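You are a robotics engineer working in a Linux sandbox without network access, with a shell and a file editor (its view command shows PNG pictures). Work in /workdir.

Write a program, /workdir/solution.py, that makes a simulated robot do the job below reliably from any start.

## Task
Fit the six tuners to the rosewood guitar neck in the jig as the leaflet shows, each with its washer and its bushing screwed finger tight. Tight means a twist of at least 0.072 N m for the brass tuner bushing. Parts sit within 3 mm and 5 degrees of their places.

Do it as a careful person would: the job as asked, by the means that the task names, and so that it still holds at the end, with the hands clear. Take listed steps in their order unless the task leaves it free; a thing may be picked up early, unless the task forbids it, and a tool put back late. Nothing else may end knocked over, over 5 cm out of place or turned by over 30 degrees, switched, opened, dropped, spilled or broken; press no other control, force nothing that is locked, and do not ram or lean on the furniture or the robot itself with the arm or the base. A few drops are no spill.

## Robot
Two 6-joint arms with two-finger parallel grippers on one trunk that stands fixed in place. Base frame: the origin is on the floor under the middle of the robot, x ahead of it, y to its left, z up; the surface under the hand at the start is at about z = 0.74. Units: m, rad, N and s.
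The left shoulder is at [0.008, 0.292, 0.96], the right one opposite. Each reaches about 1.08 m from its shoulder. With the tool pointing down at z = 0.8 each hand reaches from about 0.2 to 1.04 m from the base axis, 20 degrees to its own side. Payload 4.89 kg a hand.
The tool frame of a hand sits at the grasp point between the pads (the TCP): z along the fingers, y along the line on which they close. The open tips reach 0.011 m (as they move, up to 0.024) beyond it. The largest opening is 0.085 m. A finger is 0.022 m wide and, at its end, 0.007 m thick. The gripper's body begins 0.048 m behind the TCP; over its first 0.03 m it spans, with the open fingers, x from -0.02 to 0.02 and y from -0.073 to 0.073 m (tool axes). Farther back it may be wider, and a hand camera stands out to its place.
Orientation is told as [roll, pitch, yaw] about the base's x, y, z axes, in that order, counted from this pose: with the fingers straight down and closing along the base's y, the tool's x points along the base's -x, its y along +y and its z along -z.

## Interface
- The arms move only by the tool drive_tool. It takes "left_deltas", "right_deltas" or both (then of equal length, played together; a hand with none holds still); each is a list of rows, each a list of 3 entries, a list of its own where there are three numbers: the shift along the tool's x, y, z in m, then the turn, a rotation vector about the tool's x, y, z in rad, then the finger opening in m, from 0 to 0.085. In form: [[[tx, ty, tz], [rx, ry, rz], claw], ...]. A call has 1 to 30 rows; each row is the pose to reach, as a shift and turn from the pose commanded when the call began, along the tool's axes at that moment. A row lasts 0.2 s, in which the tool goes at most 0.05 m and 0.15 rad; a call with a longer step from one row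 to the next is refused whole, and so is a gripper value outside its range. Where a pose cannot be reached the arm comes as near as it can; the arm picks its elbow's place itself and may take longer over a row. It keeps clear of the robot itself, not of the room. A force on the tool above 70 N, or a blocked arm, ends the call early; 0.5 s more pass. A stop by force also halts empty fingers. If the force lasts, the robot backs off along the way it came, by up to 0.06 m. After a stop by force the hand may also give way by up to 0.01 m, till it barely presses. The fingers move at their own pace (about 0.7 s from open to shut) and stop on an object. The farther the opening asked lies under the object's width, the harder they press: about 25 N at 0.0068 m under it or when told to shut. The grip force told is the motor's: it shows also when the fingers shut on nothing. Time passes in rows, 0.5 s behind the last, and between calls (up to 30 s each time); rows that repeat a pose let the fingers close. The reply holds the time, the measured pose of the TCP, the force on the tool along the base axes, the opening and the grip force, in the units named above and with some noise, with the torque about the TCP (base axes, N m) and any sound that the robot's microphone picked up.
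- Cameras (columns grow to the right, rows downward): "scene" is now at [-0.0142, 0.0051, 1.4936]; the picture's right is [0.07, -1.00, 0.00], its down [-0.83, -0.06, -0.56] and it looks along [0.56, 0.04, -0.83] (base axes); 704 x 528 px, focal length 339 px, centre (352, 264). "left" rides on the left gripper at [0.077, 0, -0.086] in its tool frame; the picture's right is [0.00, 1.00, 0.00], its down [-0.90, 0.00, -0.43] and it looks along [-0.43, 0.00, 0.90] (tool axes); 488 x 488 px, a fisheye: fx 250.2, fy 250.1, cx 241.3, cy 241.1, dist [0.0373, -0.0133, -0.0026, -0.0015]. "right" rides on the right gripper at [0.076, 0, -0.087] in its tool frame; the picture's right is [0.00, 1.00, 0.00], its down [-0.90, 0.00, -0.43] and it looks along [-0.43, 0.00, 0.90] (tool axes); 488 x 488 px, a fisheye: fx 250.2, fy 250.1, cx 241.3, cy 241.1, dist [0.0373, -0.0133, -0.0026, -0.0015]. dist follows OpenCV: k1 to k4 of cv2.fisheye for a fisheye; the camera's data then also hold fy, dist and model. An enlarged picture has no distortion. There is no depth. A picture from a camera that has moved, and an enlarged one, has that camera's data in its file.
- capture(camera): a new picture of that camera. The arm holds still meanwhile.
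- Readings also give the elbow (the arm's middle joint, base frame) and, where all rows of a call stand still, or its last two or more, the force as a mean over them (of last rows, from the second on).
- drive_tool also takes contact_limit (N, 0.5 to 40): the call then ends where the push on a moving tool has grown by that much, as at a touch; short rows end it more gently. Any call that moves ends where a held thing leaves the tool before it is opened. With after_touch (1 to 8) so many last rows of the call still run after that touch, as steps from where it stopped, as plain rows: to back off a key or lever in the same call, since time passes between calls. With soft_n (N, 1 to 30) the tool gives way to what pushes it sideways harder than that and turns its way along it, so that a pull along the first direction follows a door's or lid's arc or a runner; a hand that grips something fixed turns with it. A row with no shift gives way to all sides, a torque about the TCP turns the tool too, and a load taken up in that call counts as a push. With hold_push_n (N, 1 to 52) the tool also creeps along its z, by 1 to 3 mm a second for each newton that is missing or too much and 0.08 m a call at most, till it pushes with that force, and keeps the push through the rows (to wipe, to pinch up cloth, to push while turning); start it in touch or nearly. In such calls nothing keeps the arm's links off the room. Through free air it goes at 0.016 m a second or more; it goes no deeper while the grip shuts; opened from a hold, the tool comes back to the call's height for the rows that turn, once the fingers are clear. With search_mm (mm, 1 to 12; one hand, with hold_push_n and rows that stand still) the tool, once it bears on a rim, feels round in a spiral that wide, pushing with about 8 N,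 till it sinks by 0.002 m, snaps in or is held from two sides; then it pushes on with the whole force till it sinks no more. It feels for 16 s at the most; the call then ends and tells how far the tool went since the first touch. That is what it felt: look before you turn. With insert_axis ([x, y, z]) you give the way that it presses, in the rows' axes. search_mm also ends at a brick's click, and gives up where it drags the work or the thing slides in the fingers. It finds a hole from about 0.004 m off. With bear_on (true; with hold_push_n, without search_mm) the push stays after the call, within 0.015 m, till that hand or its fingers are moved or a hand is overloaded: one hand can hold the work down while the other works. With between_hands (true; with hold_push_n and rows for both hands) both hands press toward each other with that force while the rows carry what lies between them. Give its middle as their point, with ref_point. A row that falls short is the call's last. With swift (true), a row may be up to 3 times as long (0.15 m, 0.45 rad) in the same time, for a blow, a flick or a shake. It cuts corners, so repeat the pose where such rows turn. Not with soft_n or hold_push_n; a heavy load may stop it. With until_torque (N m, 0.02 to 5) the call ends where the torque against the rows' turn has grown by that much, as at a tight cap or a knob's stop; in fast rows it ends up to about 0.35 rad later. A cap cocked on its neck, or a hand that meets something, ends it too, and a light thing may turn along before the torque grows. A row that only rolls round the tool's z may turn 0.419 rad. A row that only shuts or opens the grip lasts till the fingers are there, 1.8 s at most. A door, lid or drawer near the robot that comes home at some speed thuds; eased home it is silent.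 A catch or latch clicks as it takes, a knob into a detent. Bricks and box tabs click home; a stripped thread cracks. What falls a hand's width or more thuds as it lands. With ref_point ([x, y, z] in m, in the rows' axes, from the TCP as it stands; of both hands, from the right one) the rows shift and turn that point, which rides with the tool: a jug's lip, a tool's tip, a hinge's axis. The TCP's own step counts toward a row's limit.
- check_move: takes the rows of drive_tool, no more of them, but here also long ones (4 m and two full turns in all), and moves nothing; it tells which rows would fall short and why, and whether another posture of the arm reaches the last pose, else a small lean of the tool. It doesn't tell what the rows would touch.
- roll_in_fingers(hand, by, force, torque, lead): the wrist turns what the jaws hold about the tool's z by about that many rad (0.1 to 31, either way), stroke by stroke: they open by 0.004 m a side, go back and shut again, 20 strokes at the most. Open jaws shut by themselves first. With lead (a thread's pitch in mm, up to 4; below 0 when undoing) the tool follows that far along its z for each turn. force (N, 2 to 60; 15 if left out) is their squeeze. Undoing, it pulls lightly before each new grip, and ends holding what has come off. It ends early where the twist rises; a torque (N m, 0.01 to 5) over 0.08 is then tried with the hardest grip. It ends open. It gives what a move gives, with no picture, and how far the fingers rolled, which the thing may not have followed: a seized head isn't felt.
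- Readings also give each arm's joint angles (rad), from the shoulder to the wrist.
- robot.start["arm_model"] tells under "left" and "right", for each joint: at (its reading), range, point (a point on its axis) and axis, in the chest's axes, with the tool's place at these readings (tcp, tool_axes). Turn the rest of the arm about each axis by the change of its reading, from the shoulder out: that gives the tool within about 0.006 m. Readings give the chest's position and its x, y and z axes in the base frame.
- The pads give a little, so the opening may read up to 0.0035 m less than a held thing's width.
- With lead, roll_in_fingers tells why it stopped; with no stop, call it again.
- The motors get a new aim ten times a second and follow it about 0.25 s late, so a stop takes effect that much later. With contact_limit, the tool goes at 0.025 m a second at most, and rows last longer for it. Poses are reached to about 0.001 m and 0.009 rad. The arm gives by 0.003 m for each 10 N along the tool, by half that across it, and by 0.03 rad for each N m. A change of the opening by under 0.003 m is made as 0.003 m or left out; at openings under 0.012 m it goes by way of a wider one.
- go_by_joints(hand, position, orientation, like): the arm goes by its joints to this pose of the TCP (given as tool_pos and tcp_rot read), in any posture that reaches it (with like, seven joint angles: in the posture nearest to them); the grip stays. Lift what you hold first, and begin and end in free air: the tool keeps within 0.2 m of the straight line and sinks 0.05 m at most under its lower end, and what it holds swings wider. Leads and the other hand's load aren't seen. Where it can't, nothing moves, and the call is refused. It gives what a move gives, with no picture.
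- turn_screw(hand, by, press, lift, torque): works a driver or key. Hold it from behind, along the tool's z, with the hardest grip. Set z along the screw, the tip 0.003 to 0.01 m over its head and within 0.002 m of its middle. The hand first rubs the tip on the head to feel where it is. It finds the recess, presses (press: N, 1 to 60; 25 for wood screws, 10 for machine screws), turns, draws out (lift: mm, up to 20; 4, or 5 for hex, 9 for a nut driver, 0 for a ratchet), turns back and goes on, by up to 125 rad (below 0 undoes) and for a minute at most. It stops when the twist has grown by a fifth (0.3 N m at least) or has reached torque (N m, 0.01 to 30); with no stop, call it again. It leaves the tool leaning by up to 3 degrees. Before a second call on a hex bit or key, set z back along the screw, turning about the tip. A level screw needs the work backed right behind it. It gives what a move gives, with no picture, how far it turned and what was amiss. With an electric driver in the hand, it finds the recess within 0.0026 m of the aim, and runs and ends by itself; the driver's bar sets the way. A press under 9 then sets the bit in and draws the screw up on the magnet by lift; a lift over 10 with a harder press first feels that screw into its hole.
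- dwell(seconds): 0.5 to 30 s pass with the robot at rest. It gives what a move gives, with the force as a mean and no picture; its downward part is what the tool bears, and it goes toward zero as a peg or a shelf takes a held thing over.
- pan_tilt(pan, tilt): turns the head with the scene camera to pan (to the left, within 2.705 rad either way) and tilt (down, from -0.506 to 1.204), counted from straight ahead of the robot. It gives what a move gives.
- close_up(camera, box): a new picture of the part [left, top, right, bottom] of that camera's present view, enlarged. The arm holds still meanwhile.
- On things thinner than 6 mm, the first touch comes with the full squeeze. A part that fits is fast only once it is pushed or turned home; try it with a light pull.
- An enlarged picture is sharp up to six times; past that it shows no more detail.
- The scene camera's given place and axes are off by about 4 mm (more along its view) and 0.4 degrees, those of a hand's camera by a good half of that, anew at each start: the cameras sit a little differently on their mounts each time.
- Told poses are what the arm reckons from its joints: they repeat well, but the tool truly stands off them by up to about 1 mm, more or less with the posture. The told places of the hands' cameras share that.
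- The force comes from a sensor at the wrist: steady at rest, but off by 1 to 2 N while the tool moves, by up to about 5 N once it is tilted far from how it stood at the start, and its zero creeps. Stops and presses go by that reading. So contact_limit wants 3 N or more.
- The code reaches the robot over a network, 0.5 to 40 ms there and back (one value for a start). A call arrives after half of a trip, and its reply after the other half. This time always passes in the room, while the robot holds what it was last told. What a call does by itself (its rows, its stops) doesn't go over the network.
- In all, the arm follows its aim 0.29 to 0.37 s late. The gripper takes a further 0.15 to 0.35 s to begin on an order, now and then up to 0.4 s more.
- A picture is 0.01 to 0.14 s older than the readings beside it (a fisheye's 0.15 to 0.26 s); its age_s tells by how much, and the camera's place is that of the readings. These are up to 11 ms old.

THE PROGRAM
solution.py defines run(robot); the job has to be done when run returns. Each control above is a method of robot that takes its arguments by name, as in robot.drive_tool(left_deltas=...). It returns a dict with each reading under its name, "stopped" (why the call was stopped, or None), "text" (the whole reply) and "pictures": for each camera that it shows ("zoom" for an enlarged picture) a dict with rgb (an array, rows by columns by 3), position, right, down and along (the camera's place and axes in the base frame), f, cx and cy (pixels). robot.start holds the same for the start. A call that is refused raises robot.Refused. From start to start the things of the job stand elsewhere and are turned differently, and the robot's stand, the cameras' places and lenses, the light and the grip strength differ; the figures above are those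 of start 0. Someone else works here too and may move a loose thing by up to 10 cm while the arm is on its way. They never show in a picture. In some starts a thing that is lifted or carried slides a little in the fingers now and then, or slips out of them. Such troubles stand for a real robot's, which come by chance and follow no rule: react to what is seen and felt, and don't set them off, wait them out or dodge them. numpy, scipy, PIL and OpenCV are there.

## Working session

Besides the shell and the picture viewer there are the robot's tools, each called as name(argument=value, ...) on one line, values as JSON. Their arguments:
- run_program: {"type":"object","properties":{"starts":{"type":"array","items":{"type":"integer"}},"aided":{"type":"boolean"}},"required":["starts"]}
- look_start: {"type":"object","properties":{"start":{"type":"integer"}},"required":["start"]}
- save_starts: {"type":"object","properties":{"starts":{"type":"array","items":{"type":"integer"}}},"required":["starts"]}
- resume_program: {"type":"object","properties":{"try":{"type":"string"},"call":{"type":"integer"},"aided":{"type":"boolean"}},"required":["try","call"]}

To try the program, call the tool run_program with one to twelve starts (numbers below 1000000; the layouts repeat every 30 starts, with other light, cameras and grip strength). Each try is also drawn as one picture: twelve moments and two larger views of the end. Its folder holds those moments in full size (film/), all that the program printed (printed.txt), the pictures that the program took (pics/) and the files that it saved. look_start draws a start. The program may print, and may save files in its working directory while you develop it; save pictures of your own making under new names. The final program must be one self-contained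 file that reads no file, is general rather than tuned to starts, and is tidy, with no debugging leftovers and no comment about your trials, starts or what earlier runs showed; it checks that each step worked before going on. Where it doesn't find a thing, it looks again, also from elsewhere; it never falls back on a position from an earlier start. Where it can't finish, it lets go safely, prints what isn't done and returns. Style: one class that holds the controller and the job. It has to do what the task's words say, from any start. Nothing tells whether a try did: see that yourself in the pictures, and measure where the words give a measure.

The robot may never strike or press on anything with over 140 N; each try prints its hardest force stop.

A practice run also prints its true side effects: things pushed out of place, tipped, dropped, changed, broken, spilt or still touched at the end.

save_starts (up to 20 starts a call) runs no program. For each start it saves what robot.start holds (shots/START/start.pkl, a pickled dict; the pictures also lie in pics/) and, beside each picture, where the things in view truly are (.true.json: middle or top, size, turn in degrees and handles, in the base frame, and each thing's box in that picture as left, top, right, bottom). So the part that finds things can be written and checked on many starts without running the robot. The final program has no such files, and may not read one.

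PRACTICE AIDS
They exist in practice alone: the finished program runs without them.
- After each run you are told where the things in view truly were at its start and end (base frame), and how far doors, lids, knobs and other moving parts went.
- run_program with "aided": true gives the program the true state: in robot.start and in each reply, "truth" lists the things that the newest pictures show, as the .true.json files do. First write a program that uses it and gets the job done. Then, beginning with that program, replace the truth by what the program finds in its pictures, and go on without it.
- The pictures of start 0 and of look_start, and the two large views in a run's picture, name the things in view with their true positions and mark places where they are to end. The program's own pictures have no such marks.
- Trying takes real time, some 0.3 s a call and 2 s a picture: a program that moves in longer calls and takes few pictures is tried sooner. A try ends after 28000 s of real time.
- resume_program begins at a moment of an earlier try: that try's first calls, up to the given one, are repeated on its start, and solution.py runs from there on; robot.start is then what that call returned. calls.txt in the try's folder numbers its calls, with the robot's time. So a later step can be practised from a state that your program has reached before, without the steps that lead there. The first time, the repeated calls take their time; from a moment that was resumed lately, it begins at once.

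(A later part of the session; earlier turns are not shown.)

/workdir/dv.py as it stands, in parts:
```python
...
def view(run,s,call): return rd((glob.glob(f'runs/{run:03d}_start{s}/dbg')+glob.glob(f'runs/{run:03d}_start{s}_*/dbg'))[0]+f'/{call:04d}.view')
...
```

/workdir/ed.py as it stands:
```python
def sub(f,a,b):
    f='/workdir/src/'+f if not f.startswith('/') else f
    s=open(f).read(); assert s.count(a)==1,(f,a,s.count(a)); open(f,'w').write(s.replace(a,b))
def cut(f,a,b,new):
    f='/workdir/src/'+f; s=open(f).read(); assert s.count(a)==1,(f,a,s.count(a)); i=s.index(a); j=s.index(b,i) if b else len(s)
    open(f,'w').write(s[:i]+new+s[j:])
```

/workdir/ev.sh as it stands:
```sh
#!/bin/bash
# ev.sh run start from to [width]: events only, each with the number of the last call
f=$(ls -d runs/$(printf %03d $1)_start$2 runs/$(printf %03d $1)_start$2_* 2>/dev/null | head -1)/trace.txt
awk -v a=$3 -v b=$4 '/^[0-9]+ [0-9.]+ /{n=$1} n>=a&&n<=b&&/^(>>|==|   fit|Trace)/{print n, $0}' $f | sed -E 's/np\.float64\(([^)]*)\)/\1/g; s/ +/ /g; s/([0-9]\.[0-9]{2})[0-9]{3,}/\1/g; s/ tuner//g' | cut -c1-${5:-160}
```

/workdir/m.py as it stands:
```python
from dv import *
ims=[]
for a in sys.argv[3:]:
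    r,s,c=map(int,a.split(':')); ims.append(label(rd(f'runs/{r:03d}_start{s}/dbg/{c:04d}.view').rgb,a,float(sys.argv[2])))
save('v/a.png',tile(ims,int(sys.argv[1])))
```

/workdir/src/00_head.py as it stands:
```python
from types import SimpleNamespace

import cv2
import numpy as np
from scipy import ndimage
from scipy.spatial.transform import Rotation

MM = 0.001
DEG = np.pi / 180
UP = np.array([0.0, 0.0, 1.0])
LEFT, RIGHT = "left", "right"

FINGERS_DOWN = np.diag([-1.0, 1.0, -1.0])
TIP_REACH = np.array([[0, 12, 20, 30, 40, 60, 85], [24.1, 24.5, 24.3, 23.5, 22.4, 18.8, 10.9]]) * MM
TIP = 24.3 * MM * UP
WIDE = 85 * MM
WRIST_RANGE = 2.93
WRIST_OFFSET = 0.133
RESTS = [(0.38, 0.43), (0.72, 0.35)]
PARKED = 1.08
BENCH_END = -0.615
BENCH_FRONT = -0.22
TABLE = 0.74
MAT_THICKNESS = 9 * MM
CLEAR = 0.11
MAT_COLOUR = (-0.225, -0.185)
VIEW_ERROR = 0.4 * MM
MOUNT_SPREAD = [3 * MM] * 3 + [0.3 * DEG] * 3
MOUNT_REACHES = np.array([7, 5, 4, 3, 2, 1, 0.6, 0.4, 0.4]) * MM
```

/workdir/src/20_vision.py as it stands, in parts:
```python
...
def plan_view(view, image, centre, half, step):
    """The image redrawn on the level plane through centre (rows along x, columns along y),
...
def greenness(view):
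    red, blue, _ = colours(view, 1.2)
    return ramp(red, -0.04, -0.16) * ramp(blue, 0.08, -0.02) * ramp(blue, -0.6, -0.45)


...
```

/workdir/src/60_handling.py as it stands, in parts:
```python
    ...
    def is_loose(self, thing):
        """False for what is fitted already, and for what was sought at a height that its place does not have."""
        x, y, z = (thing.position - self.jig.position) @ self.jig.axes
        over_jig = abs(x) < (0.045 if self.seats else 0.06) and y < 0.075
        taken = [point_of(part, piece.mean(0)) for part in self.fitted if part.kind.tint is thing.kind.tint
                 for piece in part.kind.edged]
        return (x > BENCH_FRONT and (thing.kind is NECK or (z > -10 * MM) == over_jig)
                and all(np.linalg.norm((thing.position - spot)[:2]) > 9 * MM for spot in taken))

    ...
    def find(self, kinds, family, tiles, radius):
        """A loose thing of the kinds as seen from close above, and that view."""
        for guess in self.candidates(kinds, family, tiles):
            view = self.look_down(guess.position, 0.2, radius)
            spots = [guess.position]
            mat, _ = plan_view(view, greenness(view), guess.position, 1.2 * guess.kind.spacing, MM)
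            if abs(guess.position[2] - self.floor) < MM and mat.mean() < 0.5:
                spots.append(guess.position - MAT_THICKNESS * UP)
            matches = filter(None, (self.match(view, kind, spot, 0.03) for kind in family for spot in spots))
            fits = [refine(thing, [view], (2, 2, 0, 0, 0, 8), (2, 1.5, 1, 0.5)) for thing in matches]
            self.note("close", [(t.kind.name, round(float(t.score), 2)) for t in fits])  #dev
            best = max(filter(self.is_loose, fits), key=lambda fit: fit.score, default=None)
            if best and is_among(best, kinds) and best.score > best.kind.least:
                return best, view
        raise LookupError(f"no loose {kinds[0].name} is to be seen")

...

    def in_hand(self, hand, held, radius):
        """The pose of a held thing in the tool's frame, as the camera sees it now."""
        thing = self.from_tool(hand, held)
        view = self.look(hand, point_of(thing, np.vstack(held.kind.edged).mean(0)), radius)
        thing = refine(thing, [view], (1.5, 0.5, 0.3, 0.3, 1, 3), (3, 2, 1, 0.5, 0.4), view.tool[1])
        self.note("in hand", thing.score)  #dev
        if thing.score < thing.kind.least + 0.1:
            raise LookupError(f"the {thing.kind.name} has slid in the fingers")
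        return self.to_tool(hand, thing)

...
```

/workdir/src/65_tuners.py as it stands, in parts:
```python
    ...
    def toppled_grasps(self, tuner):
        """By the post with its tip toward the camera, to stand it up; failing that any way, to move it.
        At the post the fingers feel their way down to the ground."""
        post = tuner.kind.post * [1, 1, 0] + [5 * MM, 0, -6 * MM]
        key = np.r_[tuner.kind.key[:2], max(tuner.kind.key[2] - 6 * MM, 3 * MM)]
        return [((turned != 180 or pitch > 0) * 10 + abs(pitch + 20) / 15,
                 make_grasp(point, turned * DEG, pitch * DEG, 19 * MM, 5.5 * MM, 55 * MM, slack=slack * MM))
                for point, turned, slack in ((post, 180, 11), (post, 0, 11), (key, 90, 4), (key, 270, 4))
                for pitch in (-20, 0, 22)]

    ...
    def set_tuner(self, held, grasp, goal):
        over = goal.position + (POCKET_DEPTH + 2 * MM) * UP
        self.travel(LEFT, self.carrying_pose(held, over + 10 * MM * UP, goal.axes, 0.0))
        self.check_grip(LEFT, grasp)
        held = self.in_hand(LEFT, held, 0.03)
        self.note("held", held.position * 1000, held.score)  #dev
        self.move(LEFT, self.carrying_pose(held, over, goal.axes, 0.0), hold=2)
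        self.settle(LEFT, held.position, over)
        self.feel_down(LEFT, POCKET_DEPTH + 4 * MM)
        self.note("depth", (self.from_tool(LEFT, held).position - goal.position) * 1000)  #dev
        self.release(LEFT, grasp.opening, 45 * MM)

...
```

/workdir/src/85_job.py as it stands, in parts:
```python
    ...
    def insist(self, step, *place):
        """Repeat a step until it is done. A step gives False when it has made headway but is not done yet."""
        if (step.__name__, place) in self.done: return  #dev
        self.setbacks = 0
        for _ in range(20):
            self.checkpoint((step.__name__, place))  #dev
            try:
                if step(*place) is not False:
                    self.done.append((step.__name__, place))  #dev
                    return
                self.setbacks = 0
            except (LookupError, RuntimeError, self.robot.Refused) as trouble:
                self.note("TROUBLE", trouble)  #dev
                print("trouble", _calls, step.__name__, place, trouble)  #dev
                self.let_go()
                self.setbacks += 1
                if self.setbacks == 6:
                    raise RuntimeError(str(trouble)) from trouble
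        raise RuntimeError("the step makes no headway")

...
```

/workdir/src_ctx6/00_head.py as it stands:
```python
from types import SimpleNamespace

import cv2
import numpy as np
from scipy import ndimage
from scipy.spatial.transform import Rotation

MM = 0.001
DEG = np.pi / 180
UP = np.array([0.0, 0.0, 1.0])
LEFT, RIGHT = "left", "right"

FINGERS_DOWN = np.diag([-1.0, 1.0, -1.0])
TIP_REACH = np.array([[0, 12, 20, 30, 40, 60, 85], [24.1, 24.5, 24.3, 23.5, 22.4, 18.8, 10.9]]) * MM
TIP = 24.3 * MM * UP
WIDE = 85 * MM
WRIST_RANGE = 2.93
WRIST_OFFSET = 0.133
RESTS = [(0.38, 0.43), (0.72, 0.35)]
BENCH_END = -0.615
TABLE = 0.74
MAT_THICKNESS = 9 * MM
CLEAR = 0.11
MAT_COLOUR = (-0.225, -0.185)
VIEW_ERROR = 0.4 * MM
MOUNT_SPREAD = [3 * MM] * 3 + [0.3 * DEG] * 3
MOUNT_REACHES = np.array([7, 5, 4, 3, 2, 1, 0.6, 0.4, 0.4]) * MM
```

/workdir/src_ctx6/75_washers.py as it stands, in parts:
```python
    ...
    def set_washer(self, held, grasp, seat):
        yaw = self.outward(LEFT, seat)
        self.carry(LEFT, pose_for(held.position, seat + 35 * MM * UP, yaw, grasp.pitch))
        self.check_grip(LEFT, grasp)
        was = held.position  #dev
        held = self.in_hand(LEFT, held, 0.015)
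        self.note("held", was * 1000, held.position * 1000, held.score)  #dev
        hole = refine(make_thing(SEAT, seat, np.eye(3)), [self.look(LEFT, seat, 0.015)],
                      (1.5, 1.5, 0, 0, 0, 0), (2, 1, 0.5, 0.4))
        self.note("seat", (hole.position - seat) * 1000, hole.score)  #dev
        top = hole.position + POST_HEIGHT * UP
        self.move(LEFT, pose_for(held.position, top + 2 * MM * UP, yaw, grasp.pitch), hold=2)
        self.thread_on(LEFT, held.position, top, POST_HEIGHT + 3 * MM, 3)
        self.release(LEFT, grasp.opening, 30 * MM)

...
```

```bash
cd /workdir; python3 - <<'EOF'
from ed import *
sub('60_handling.py','''            spots = [guess.position]
            mat, _ = plan_view(view, greenness(view), guess.position, 1.2 * guess.kind.spacing, MM)
            if abs(guess.position[2] - self.floor) < MM and mat.mean() < 0.5:
                spots.append''','''            spots = [guess.position]
            mat = plan_view(view, greenness(view), guess.position, 1.2 * guess.kind.spacing, MM)[0].mean()
            if abs(guess.position[2] - self.floor) < MM and mat < 0.5:
                spots.append''')
sub('60_handling.py','best.score > best.kind.least:','best.score > best.kind.least + 0.15 * (mat < 0.3):')
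sub('60_handling.py','''        """A loose thing of the kinds as seen from close above, and that view."""''',
'''        """A loose thing of the kinds as seen from close above, and that view. Off the mat it may
        lie lower, on the table, and has to fit better, since more things there look like it."""''')
sub('60_handling.py','return (x > BENCH_FRONT and','return (abs(x) < BENCH_DEPTH / 2 and')
sub('00_head.py','BENCH_FRONT = -0.22','BENCH_DEPTH = 0.44')
sub('60_handling.py','''        """False for what is fitted already, and for what was sought at a height that its place does not have."""''',
'''        """False for what is fitted already, for what lies beyond the working area, and for
        what was sought at a height that its place does not have."""''')
sub('65_tuners.py','''        return [((turned != 180 or pitch > 0) * 10 + abs(pitch + 20) / 15,''','''        return [((turned != 180 or pitch > 0) * 10 + abs(pitch) / 8,''')
sub('65_tuners.py','for pitch in (-20, 0, 22)]','for pitch in (-12, 0, 22)]')
sub('60_handling.py','''    def in_hand(self, hand, held, radius):
        """The pose of a held thing in the tool's frame, as the camera sees it now."""''','''    def in_hand(self, hand, held, radius, least):
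        """The pose of a held thing in the tool's frame, as the camera sees it now."""''')
sub('60_handling.py','if thing.score < thing.kind.least + 0.1:','if thing.score < least:')
sub('65_tuners.py','self.in_hand(LEFT, held, 0.03)','self.in_hand(LEFT, held, 0.03, 0.6)')
sub('75_washers.py','self.in_hand(LEFT, held, 0.015)','self.in_hand(LEFT, held, 0.015, 0.3)')
EOF
python3 lint.py; for a in "144 1440 1500" "146 1005 1065" "132 95 135"; do set -- $a; echo "--- $1"; ./ev.sh 35 $1 $2 $3 170 | grep -v ' fit \|head' ; done; python3 m.py 4 0.7 35:144:1459 35:146:1024 35:132:110 2>&1 | tail -1; ls runs/035_start144/dbg | grep 'view' | awk -F. '$1>1440&&$1<1462' | xargs;  ls runs/035_start146/dbg | grep 'view' | awk -F. '$1>1005&&$1<1027' | xargs; ls runs/035_start132/dbg | grep 'view' | awk -F. '$1>95&&$1<113' | xargs
```

```text
unused: []
long: []
--- 144
1441 >> seen [('treble', [0.18, 0.223, 0.749], 0.58), ('treble', [0.181, 0.197, 0.749], 0.54)]
1445 >> seen [('tilted bushing', [0.472, -0.235, 0.749], 0.81), ('treble', [0.18, 0.223, 0.749], 0.58), ('treble', [0.181, 0.197, 0.749], 0.54)]
1451 >> close [('bushing', 0.92), ('tilted bushing', 0.7), ('upright bushing', 0.25), ('upended bushing', 0.29)]
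1451 >> grasps left [(0.0, 0, 0, 0), (0.0, 180, 0, 0), (0.7, 0, 0, -5), (0.7, 0, 0, 5)]
1460 >> fits []
1460 >> TROUBLE the bushing has moved
1461 == checkpoint 1461 ('fit_bushing', (5,))
1475 >> seen [('treble', [0.18, 0.223, 0.749], 0.58), ('treble', [0.181, 0.197, 0.749], 0.54)]
1483 >> seen [('treble', [0.18, 0.223, 0.749], 0.58), ('treble', [0.181, 0.197, 0.749], 0.54)]
1489 >> seen [('treble', [0.18, 0.223, 0.749], 0.58), ('treble', [0.181, 0.197, 0.749], 0.54)]
1495 >> seen [('treble', [0.18, 0.223, 0.749], 0.58), ('treble', [0.181, 0.197, 0.749], 0.54)]
--- 146
1006 >> twists [0. 0.153 0.123 0.143 0.183 0.173]
1009 == checkpoint 1009 ('fit_bushing', (2,))
1015 >> close [('bushing', 0.95), ('tilted bushing', 0.75), ('upright bushing', 0.25), ('upended bushing', 0.16)]
1015 >> grasps left [(0.0, 0, 0, 0), (0.0, 180, 0, 0), (0.5, 90, 0, 0), (0.7, 0, 0, -5)]
1025 >> fits []
1025 >> TROUBLE the bushing has moved
1026 == checkpoint 1026 ('fit_bushing', (2,))
1040 >> seen [('tilted bushing', [0.268, 0.139, 0.749], 0.41), ('bushing', [0.259, 0.114, 0.749], 0.34), ('bushing', [0.274, 0.154, 0.749], 0.33), ('treble', [0.181, 0.22
1045 >> close [('bushing', 0.95), ('tilted bushing', 0.68), ('upright bushing', 0.31), ('upended bushing', 0.31)]
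1045 >> grasps left [(0.2, 0, 0, 0), (0.7, 180, 0, 0), (0.9, 90, 0, 0), (1.0, 0, 0, 5)]
1055 >> fits [('bushing', -0.3, 0.94), ('tilted bushing', -1.0, 0.68)]
--- 132
100 >> seated [-0.1897 -0.5117 -1.3345] -0.35 0.67
100 == checkpoint 100 ('fit_tuner', (1,))
106 >> close [('bass', 0.94), ('treble', 0.32), ('toppled0', 0.09), ('toppled1', 0.21), ('toppled2', 0.12), ('toppled3', 0.14), ('toppled4', 0.09), ('toppled5', 0.14), ('
106 >> grasps left [(0.0, 0, 0, 0), (7.0, 0, 0, 0), (7.0, 30, 0, 0), (7.0, 60, 0, 0)]
111 >> fits []
111 >> TROUBLE the bass has moved
112 == checkpoint 112 ('fit_tuner', (1,))
121 >> seated [0. 0. 0.] 0.0 0.0
126 >> seen [('treble', [0.355, 0.312, 0.749], 0.92), ('treble', [0.347, 0.387, 0.749], 0.9), ('treble', [0.405, 0.382, 0.749], 0.88), ('toppled1', [0.45, 0.391, 0.749], 
131 >> close []
IndexError: list index out of range
1441.view 1445.view 1451.view 1456.view 1460.view
1015.view 1021.view 1025.view
0100.view 0106.view 0111.view
```

```bash
cd /workdir; python3 m.py 6 0.5 35:144:1451 35:144:1460 35:146:1015 35:146:1025 35:132:106 35:132:111; ./ev.sh 35 144 1495 1560 130 | grep -v ' fit \|head' | head
```

```text
1495 >> seen [('treble', [0.18, 0.223, 0.749], 0.58), ('treble', [0.181, 0.197, 0.749], 0.54)]
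1501 >> seen [('treble', [0.18, 0.223, 0.749], 0.58), ('treble', [0.181, 0.197, 0.749], 0.54)]
1505 >> seen [('treble', [0.18, 0.223, 0.749], 0.58), ('treble', [0.181, 0.197, 0.749], 0.54)]
1509 >> seen [('treble', [0.18, 0.223, 0.749], 0.58), ('treble', [0.181, 0.197, 0.749], 0.54)]
1513 >> seen [('bushing', [0.446, -0.183, 0.749], 0.82), ('treble', [0.18, 0.223, 0.749], 0.58), ('treble', [0.181, 0.197, 0.749],
1520 >> close [('bushing', 0.75), ('tilted bushing', 0.78), ('upright bushing', 0.26), ('upended bushing', 0.16)]
1520 >> grasps left [(2.7, 285, 0, -5), (2.9, 105, 0, 5), (4.3, 105, 0, 9), (4.3, 285, 0, -7)]
1531 >> fits [('bushing', 0.8, 0.73), ('tilted bushing', 0.1, 0.59)]
1546 == checkpoint 1546 ('fit_bushing', (5,))
1552 >> close [('bushing', 0.94), ('tilted bushing', 0.73), ('upright bushing', 0.25), ('upended bushing', 0.19)]
```

View /workdir/v/a.png

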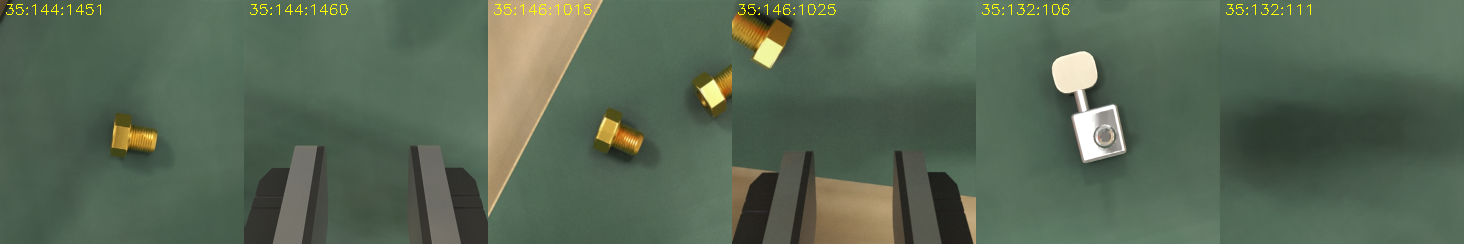

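```bash
cd /workdir; grep -H "TROUBLE.*has moved" runs/0*/trace.txt | sed -E 's/\/trace.txt:>> TROUBLE//; s/runs\///' | grep -v toppled | sort | uniq -c; cat slips.py | head -30; python3 slips.py 30 | tail -12
```

```text
      4 027_start1 the treble tuner has moved
      5 028_start1 the washer has moved
      1 028_start10 the treble tuner has moved
      1 028_start11 the bass tuner has moved
      1 028_start13 the bass tuner has moved
      1 028_start17 the treble tuner has moved
      1 028_start2 the bushing has moved
      1 028_start21 the washer has moved
      1 028_start3 the bass tuner has moved
      1 032_start12 the bass tuner has moved
      1 032_start16 the bass tuner has moved
      1 032_start5 the bass tuner has moved
      1 033_start2 the treble tuner has moved
      1 034_start17 the bass tuner has moved
      1 035_start132 the bass tuner has moved
      1 035_start144 the bushing has moved
      1 035_start146 the bushing has moved
import sys,glob,re,collections
tot=collections.Counter(); sl=collections.Counter()
for f in sorted(glob.glob('runs/*/trace.txt')):
    if int(f[5:8])<int(sys.argv[1]): continue
    step='?'; w=0; tg=0; ev=[]; g=collections.Counter()
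    for l in open(f):
        if l.startswith('== check'): step=l.split('(')[1].split(',')[0] if '(' in l else '?'
        m=re.match(r'(\d+) ([\d.]+) drive_tool.* [lr] \[([^\]]*)\] w([\d.]+) g([\d.]+)',l)
        if m:
            gr=float(m[5])>8 and float(m[4])>3
            if gr and not w: tg=float(m[2]); g[step]+=1
            if 'left the tool' in l: ev.append((m[1],step,round(float(m[2])-tg,1),w,[round(float(x)) for x in m[3].split()][:3])); sl[step]+=1
            w=float(m[4]) if gr else 0
    if ev: print(f[5:-10],ev,dict(g)); tot+=g
print(tot,sl)
033_start9 [('407', "'fit_tuner'", 2.7, 4.7, [303, 194, 847])] {"'calibrate_right'": 1, "'fit_tuner'": 14}
034_start0 [('328', "'calibrate_left'", 348.8, 0, [319, 0, 772])] {"'calibrate_left'": 3}
034_start1 [('168', "'fit_tuner'", 6.4, 20.2, [387, 264, 859]), ('967', "'fit_bushing'", 7.3, 13.7, [386, 302, 787]), ('1199', "'fit_bushing'", 5.2, 14.0, [424, 335, 864])] {"'fit_tuner'": 10, "'lower_neck'": 1, "'fit_washer'": 6, "'fit_bushing'": 23}
034_start15 [('923', "'calibrate_left'", 1125.7, 0, [274, -16, 802]), ('1038', "'calibrate_left'", 1274.9, 0, [269, -16, 801])] {"'calibrate_left'": 2}
034_start20 [('410', "'fit_tuner'", 4.2, 20.0, [318, 329, 859]), ('537', "'fit_tuner'", 6.0, 5.6, [426, 363, 859]), ('1081', "'fit_bushing'", 4.3, 14.4, [206, -110, 859])] {"'fit_tuner'": 13, "'lower_neck'": 1, "'fit_washer'": 6, "'fit_bushing'": 19}
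034_start4 [('1516', "'fit_bushing'", 8.1, 13.5, [400, 254, 862]), ('1588', "'fit_bushing'", 5.9, 14.4, [391, 288, 859])] {"'fit_tuner'": 7, "'lower_neck'": 1, "'fit_washer'": 6, "'fit_bushing'": 22}
034_start6 [('189', "'calibrate_left'", 159.6, 0, [419, 66, 804])] {"'calibrate_left'": 1}
035_start141 [('84', "'fit_tuner'", 4.1, 20.0, [755, 360, 860])] {"'fit_tuner'": 8, "'lower_neck'": 1, "'fit_washer'": 6, "'fit_bushing'": 20}
035_start145 [('81', "'fit_tuner'", 2.9, 20.1, [407, 347, 819])] {"'fit_tuner'": 10, "'lower_neck'": 1, "'fit_washer'": 6, "'fit_bushing'": 18}
035_start147 [('632', "'fit_bushing'", 2.4, 13.6, [587, 362, 805])] {"'fit_tuner'": 6, "'lower_neck'": 1, "'fit_washer'": 6, "'fit_bushing'": 21}
035_start148 [('394', "'fit_tuner'", 2.8, 20.0, [387, 283, 819])] {"'fit_tuner'": 9, "'lower_neck'": 1, "'fit_washer'": 6, "'fit_bushing'": 19}
Counter({"'fit_bushing'": 235, "'fit_tuner'": 191, "'fit_washer'": 79, "'calibrate_left'": 53, "'lower_neck'": 13, "'calibrate_right'": 4}) Counter({"'calibrate_left'": 77, "'fit_tuner'": 23, "'fit_bushing'": 13, "'calibrate_right'": 1})
```

```bash
cd /workdir; for s in 21 1; do n=$(./ev.sh 28 $s 0 3000 100 | grep -m1 'washer has moved' | cut -d' ' -f1); echo "== $s $n"; ./ev.sh 28 $s $((n-60)) $((n+45)) 210 | grep -v ' fit ' | tail -22; done
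```

```text
== 21 411
376 >> washer [-0.091 0.7527 -0. ] 0.89
376 == checkpoint 376 ('fit_washer', (4,))
383 >> fits [('washer', 7.9, 1.0)]
391 >> held [ 0.0007 -0.01 22.8988] [ 0.0993 -0.1027 23.0283] 0.98
392 >> seat [0.1359 0.5343 0. ] 1.0
397 >> sunk 13.02 [0. 0. 0.]
401 >> washer [ 0.4913 -0.0954 -0. ] 0.86
401 == checkpoint 401 ('fit_washer', (5,))
404 >> seen [('treble', [0.897, 0.381, 0.749], 0.62), ('bass', [0.852, 0.349, 0.749], 0.61), ('bass', [0.826, 0.313, 0.749], 0.6), ('washer', [0.715, -0.032, 0.757], 0.82)]
411 >> fits []
411 >> TROUBLE the washer has moved
412 == checkpoint 412 ('fit_washer', (5,))
415 >> seen [('treble', [0.897, 0.381, 0.749], 0.62), ('bass', [0.852, 0.349, 0.749], 0.61), ('bass', [0.826, 0.313, 0.749], 0.6), ('washer', [0.717, 0.039, 0.757], 0.81)]
422 >> fits [('washer', -0.2, 1.0)]
427 >> TROUBLE the fingers do not hold the part
430 == checkpoint 430 ('fit_washer', (5,))
433 >> seen [('treble', [0.897, 0.381, 0.749], 0.62), ('bass', [0.852, 0.349, 0.749], 0.61), ('bass', [0.826, 0.313, 0.749], 0.6), ('washer', [0.718, 0.044, 0.757], 0.81)]
440 >> fits [('washer', -0.3, 1.0)]
442 >> TROUBLE something is in the way of the washer
443 == checkpoint 443 ('fit_washer', (5,))
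446 >> seen [('treble', [0.897, 0.381, 0.749], 0.62), ('bass', [0.852, 0.349, 0.749], 0.61), ('bass', [0.826, 0.313, 0.749], 0.6), ('washer', [0.717, 0.044, 0.757], 0.8)]
453 >> fits [('washer', 0.3, 0.56)]
== 1 441
405 >> sunk 12.54 [0. 0. 0.]
409 >> washer [-0.3733 0.2725 0. ] 0.87
409 == checkpoint 409 ('fit_washer', (1,))
416 >> fits [('washer', 8.4, 1.0)]
424 >> held [-0.5486 -0.004 22.2972] [-0.5957 -0.0442 22.3123] 0.99
425 >> seat [-0.3643 0.4428 0. ] 0.94
428 >> sunk 12.10 [0. 0. 0.]
432 >> washer [-0.1331 0.0127 0. ] 0.87
432 == checkpoint 432 ('fit_washer', (2,))
441 >> fits [('washer', 7.8, 0.28)]
441 >> TROUBLE the washer has moved
442 == checkpoint 442 ('fit_washer', (2,))
449 >> fits [('washer', 8.6, 1.0)]
457 >> held [-0.6628 -0.01 21.5007] [-0.65 -0.0474 21.5839] 0.98
458 >> seat [-0.2686 0.2625 0. ] 0.975
460 >> sunk 11.88 [0. 0. 0.]
464 >> washer [-1.4249 -0.3189 0. ] 0.85
464 == checkpoint 464 ('fit_washer', (3,))
471 >> fits [('washer', 8.3, 1.0)]
479 >> held [-0.019 -0.004 22.4004] [-0.0727 0.0092 22.3435] 1.0
480 >> seat [-0.237 0.1586 0. ] 0.89
486 >> sunk 12.13 [0. 0. 0.]
```

```bash
cd /workdir; python3 - <<'EOF'
from ed import *
sub('85_job.py','except (LookupError, RuntimeError, self.robot.Refused) as trouble:','except (LookupError, RuntimeError, ValueError, ArithmeticError, cv2.error, self.robot.Refused) as trouble:')
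sub('85_job.py','if self.setbacks == 6:','if self.setbacks == 8:')
sub('85_job.py','for _ in range(20):','for _ in range(24):')
EOF
python3 lint.py; python3 build.py; cp -r src src_ctx8; df -h /workdir | tail -1
```

```text
unused: []
long: []
1505 lines
/dev/vda        252G  9.9G   72G  13% /
```

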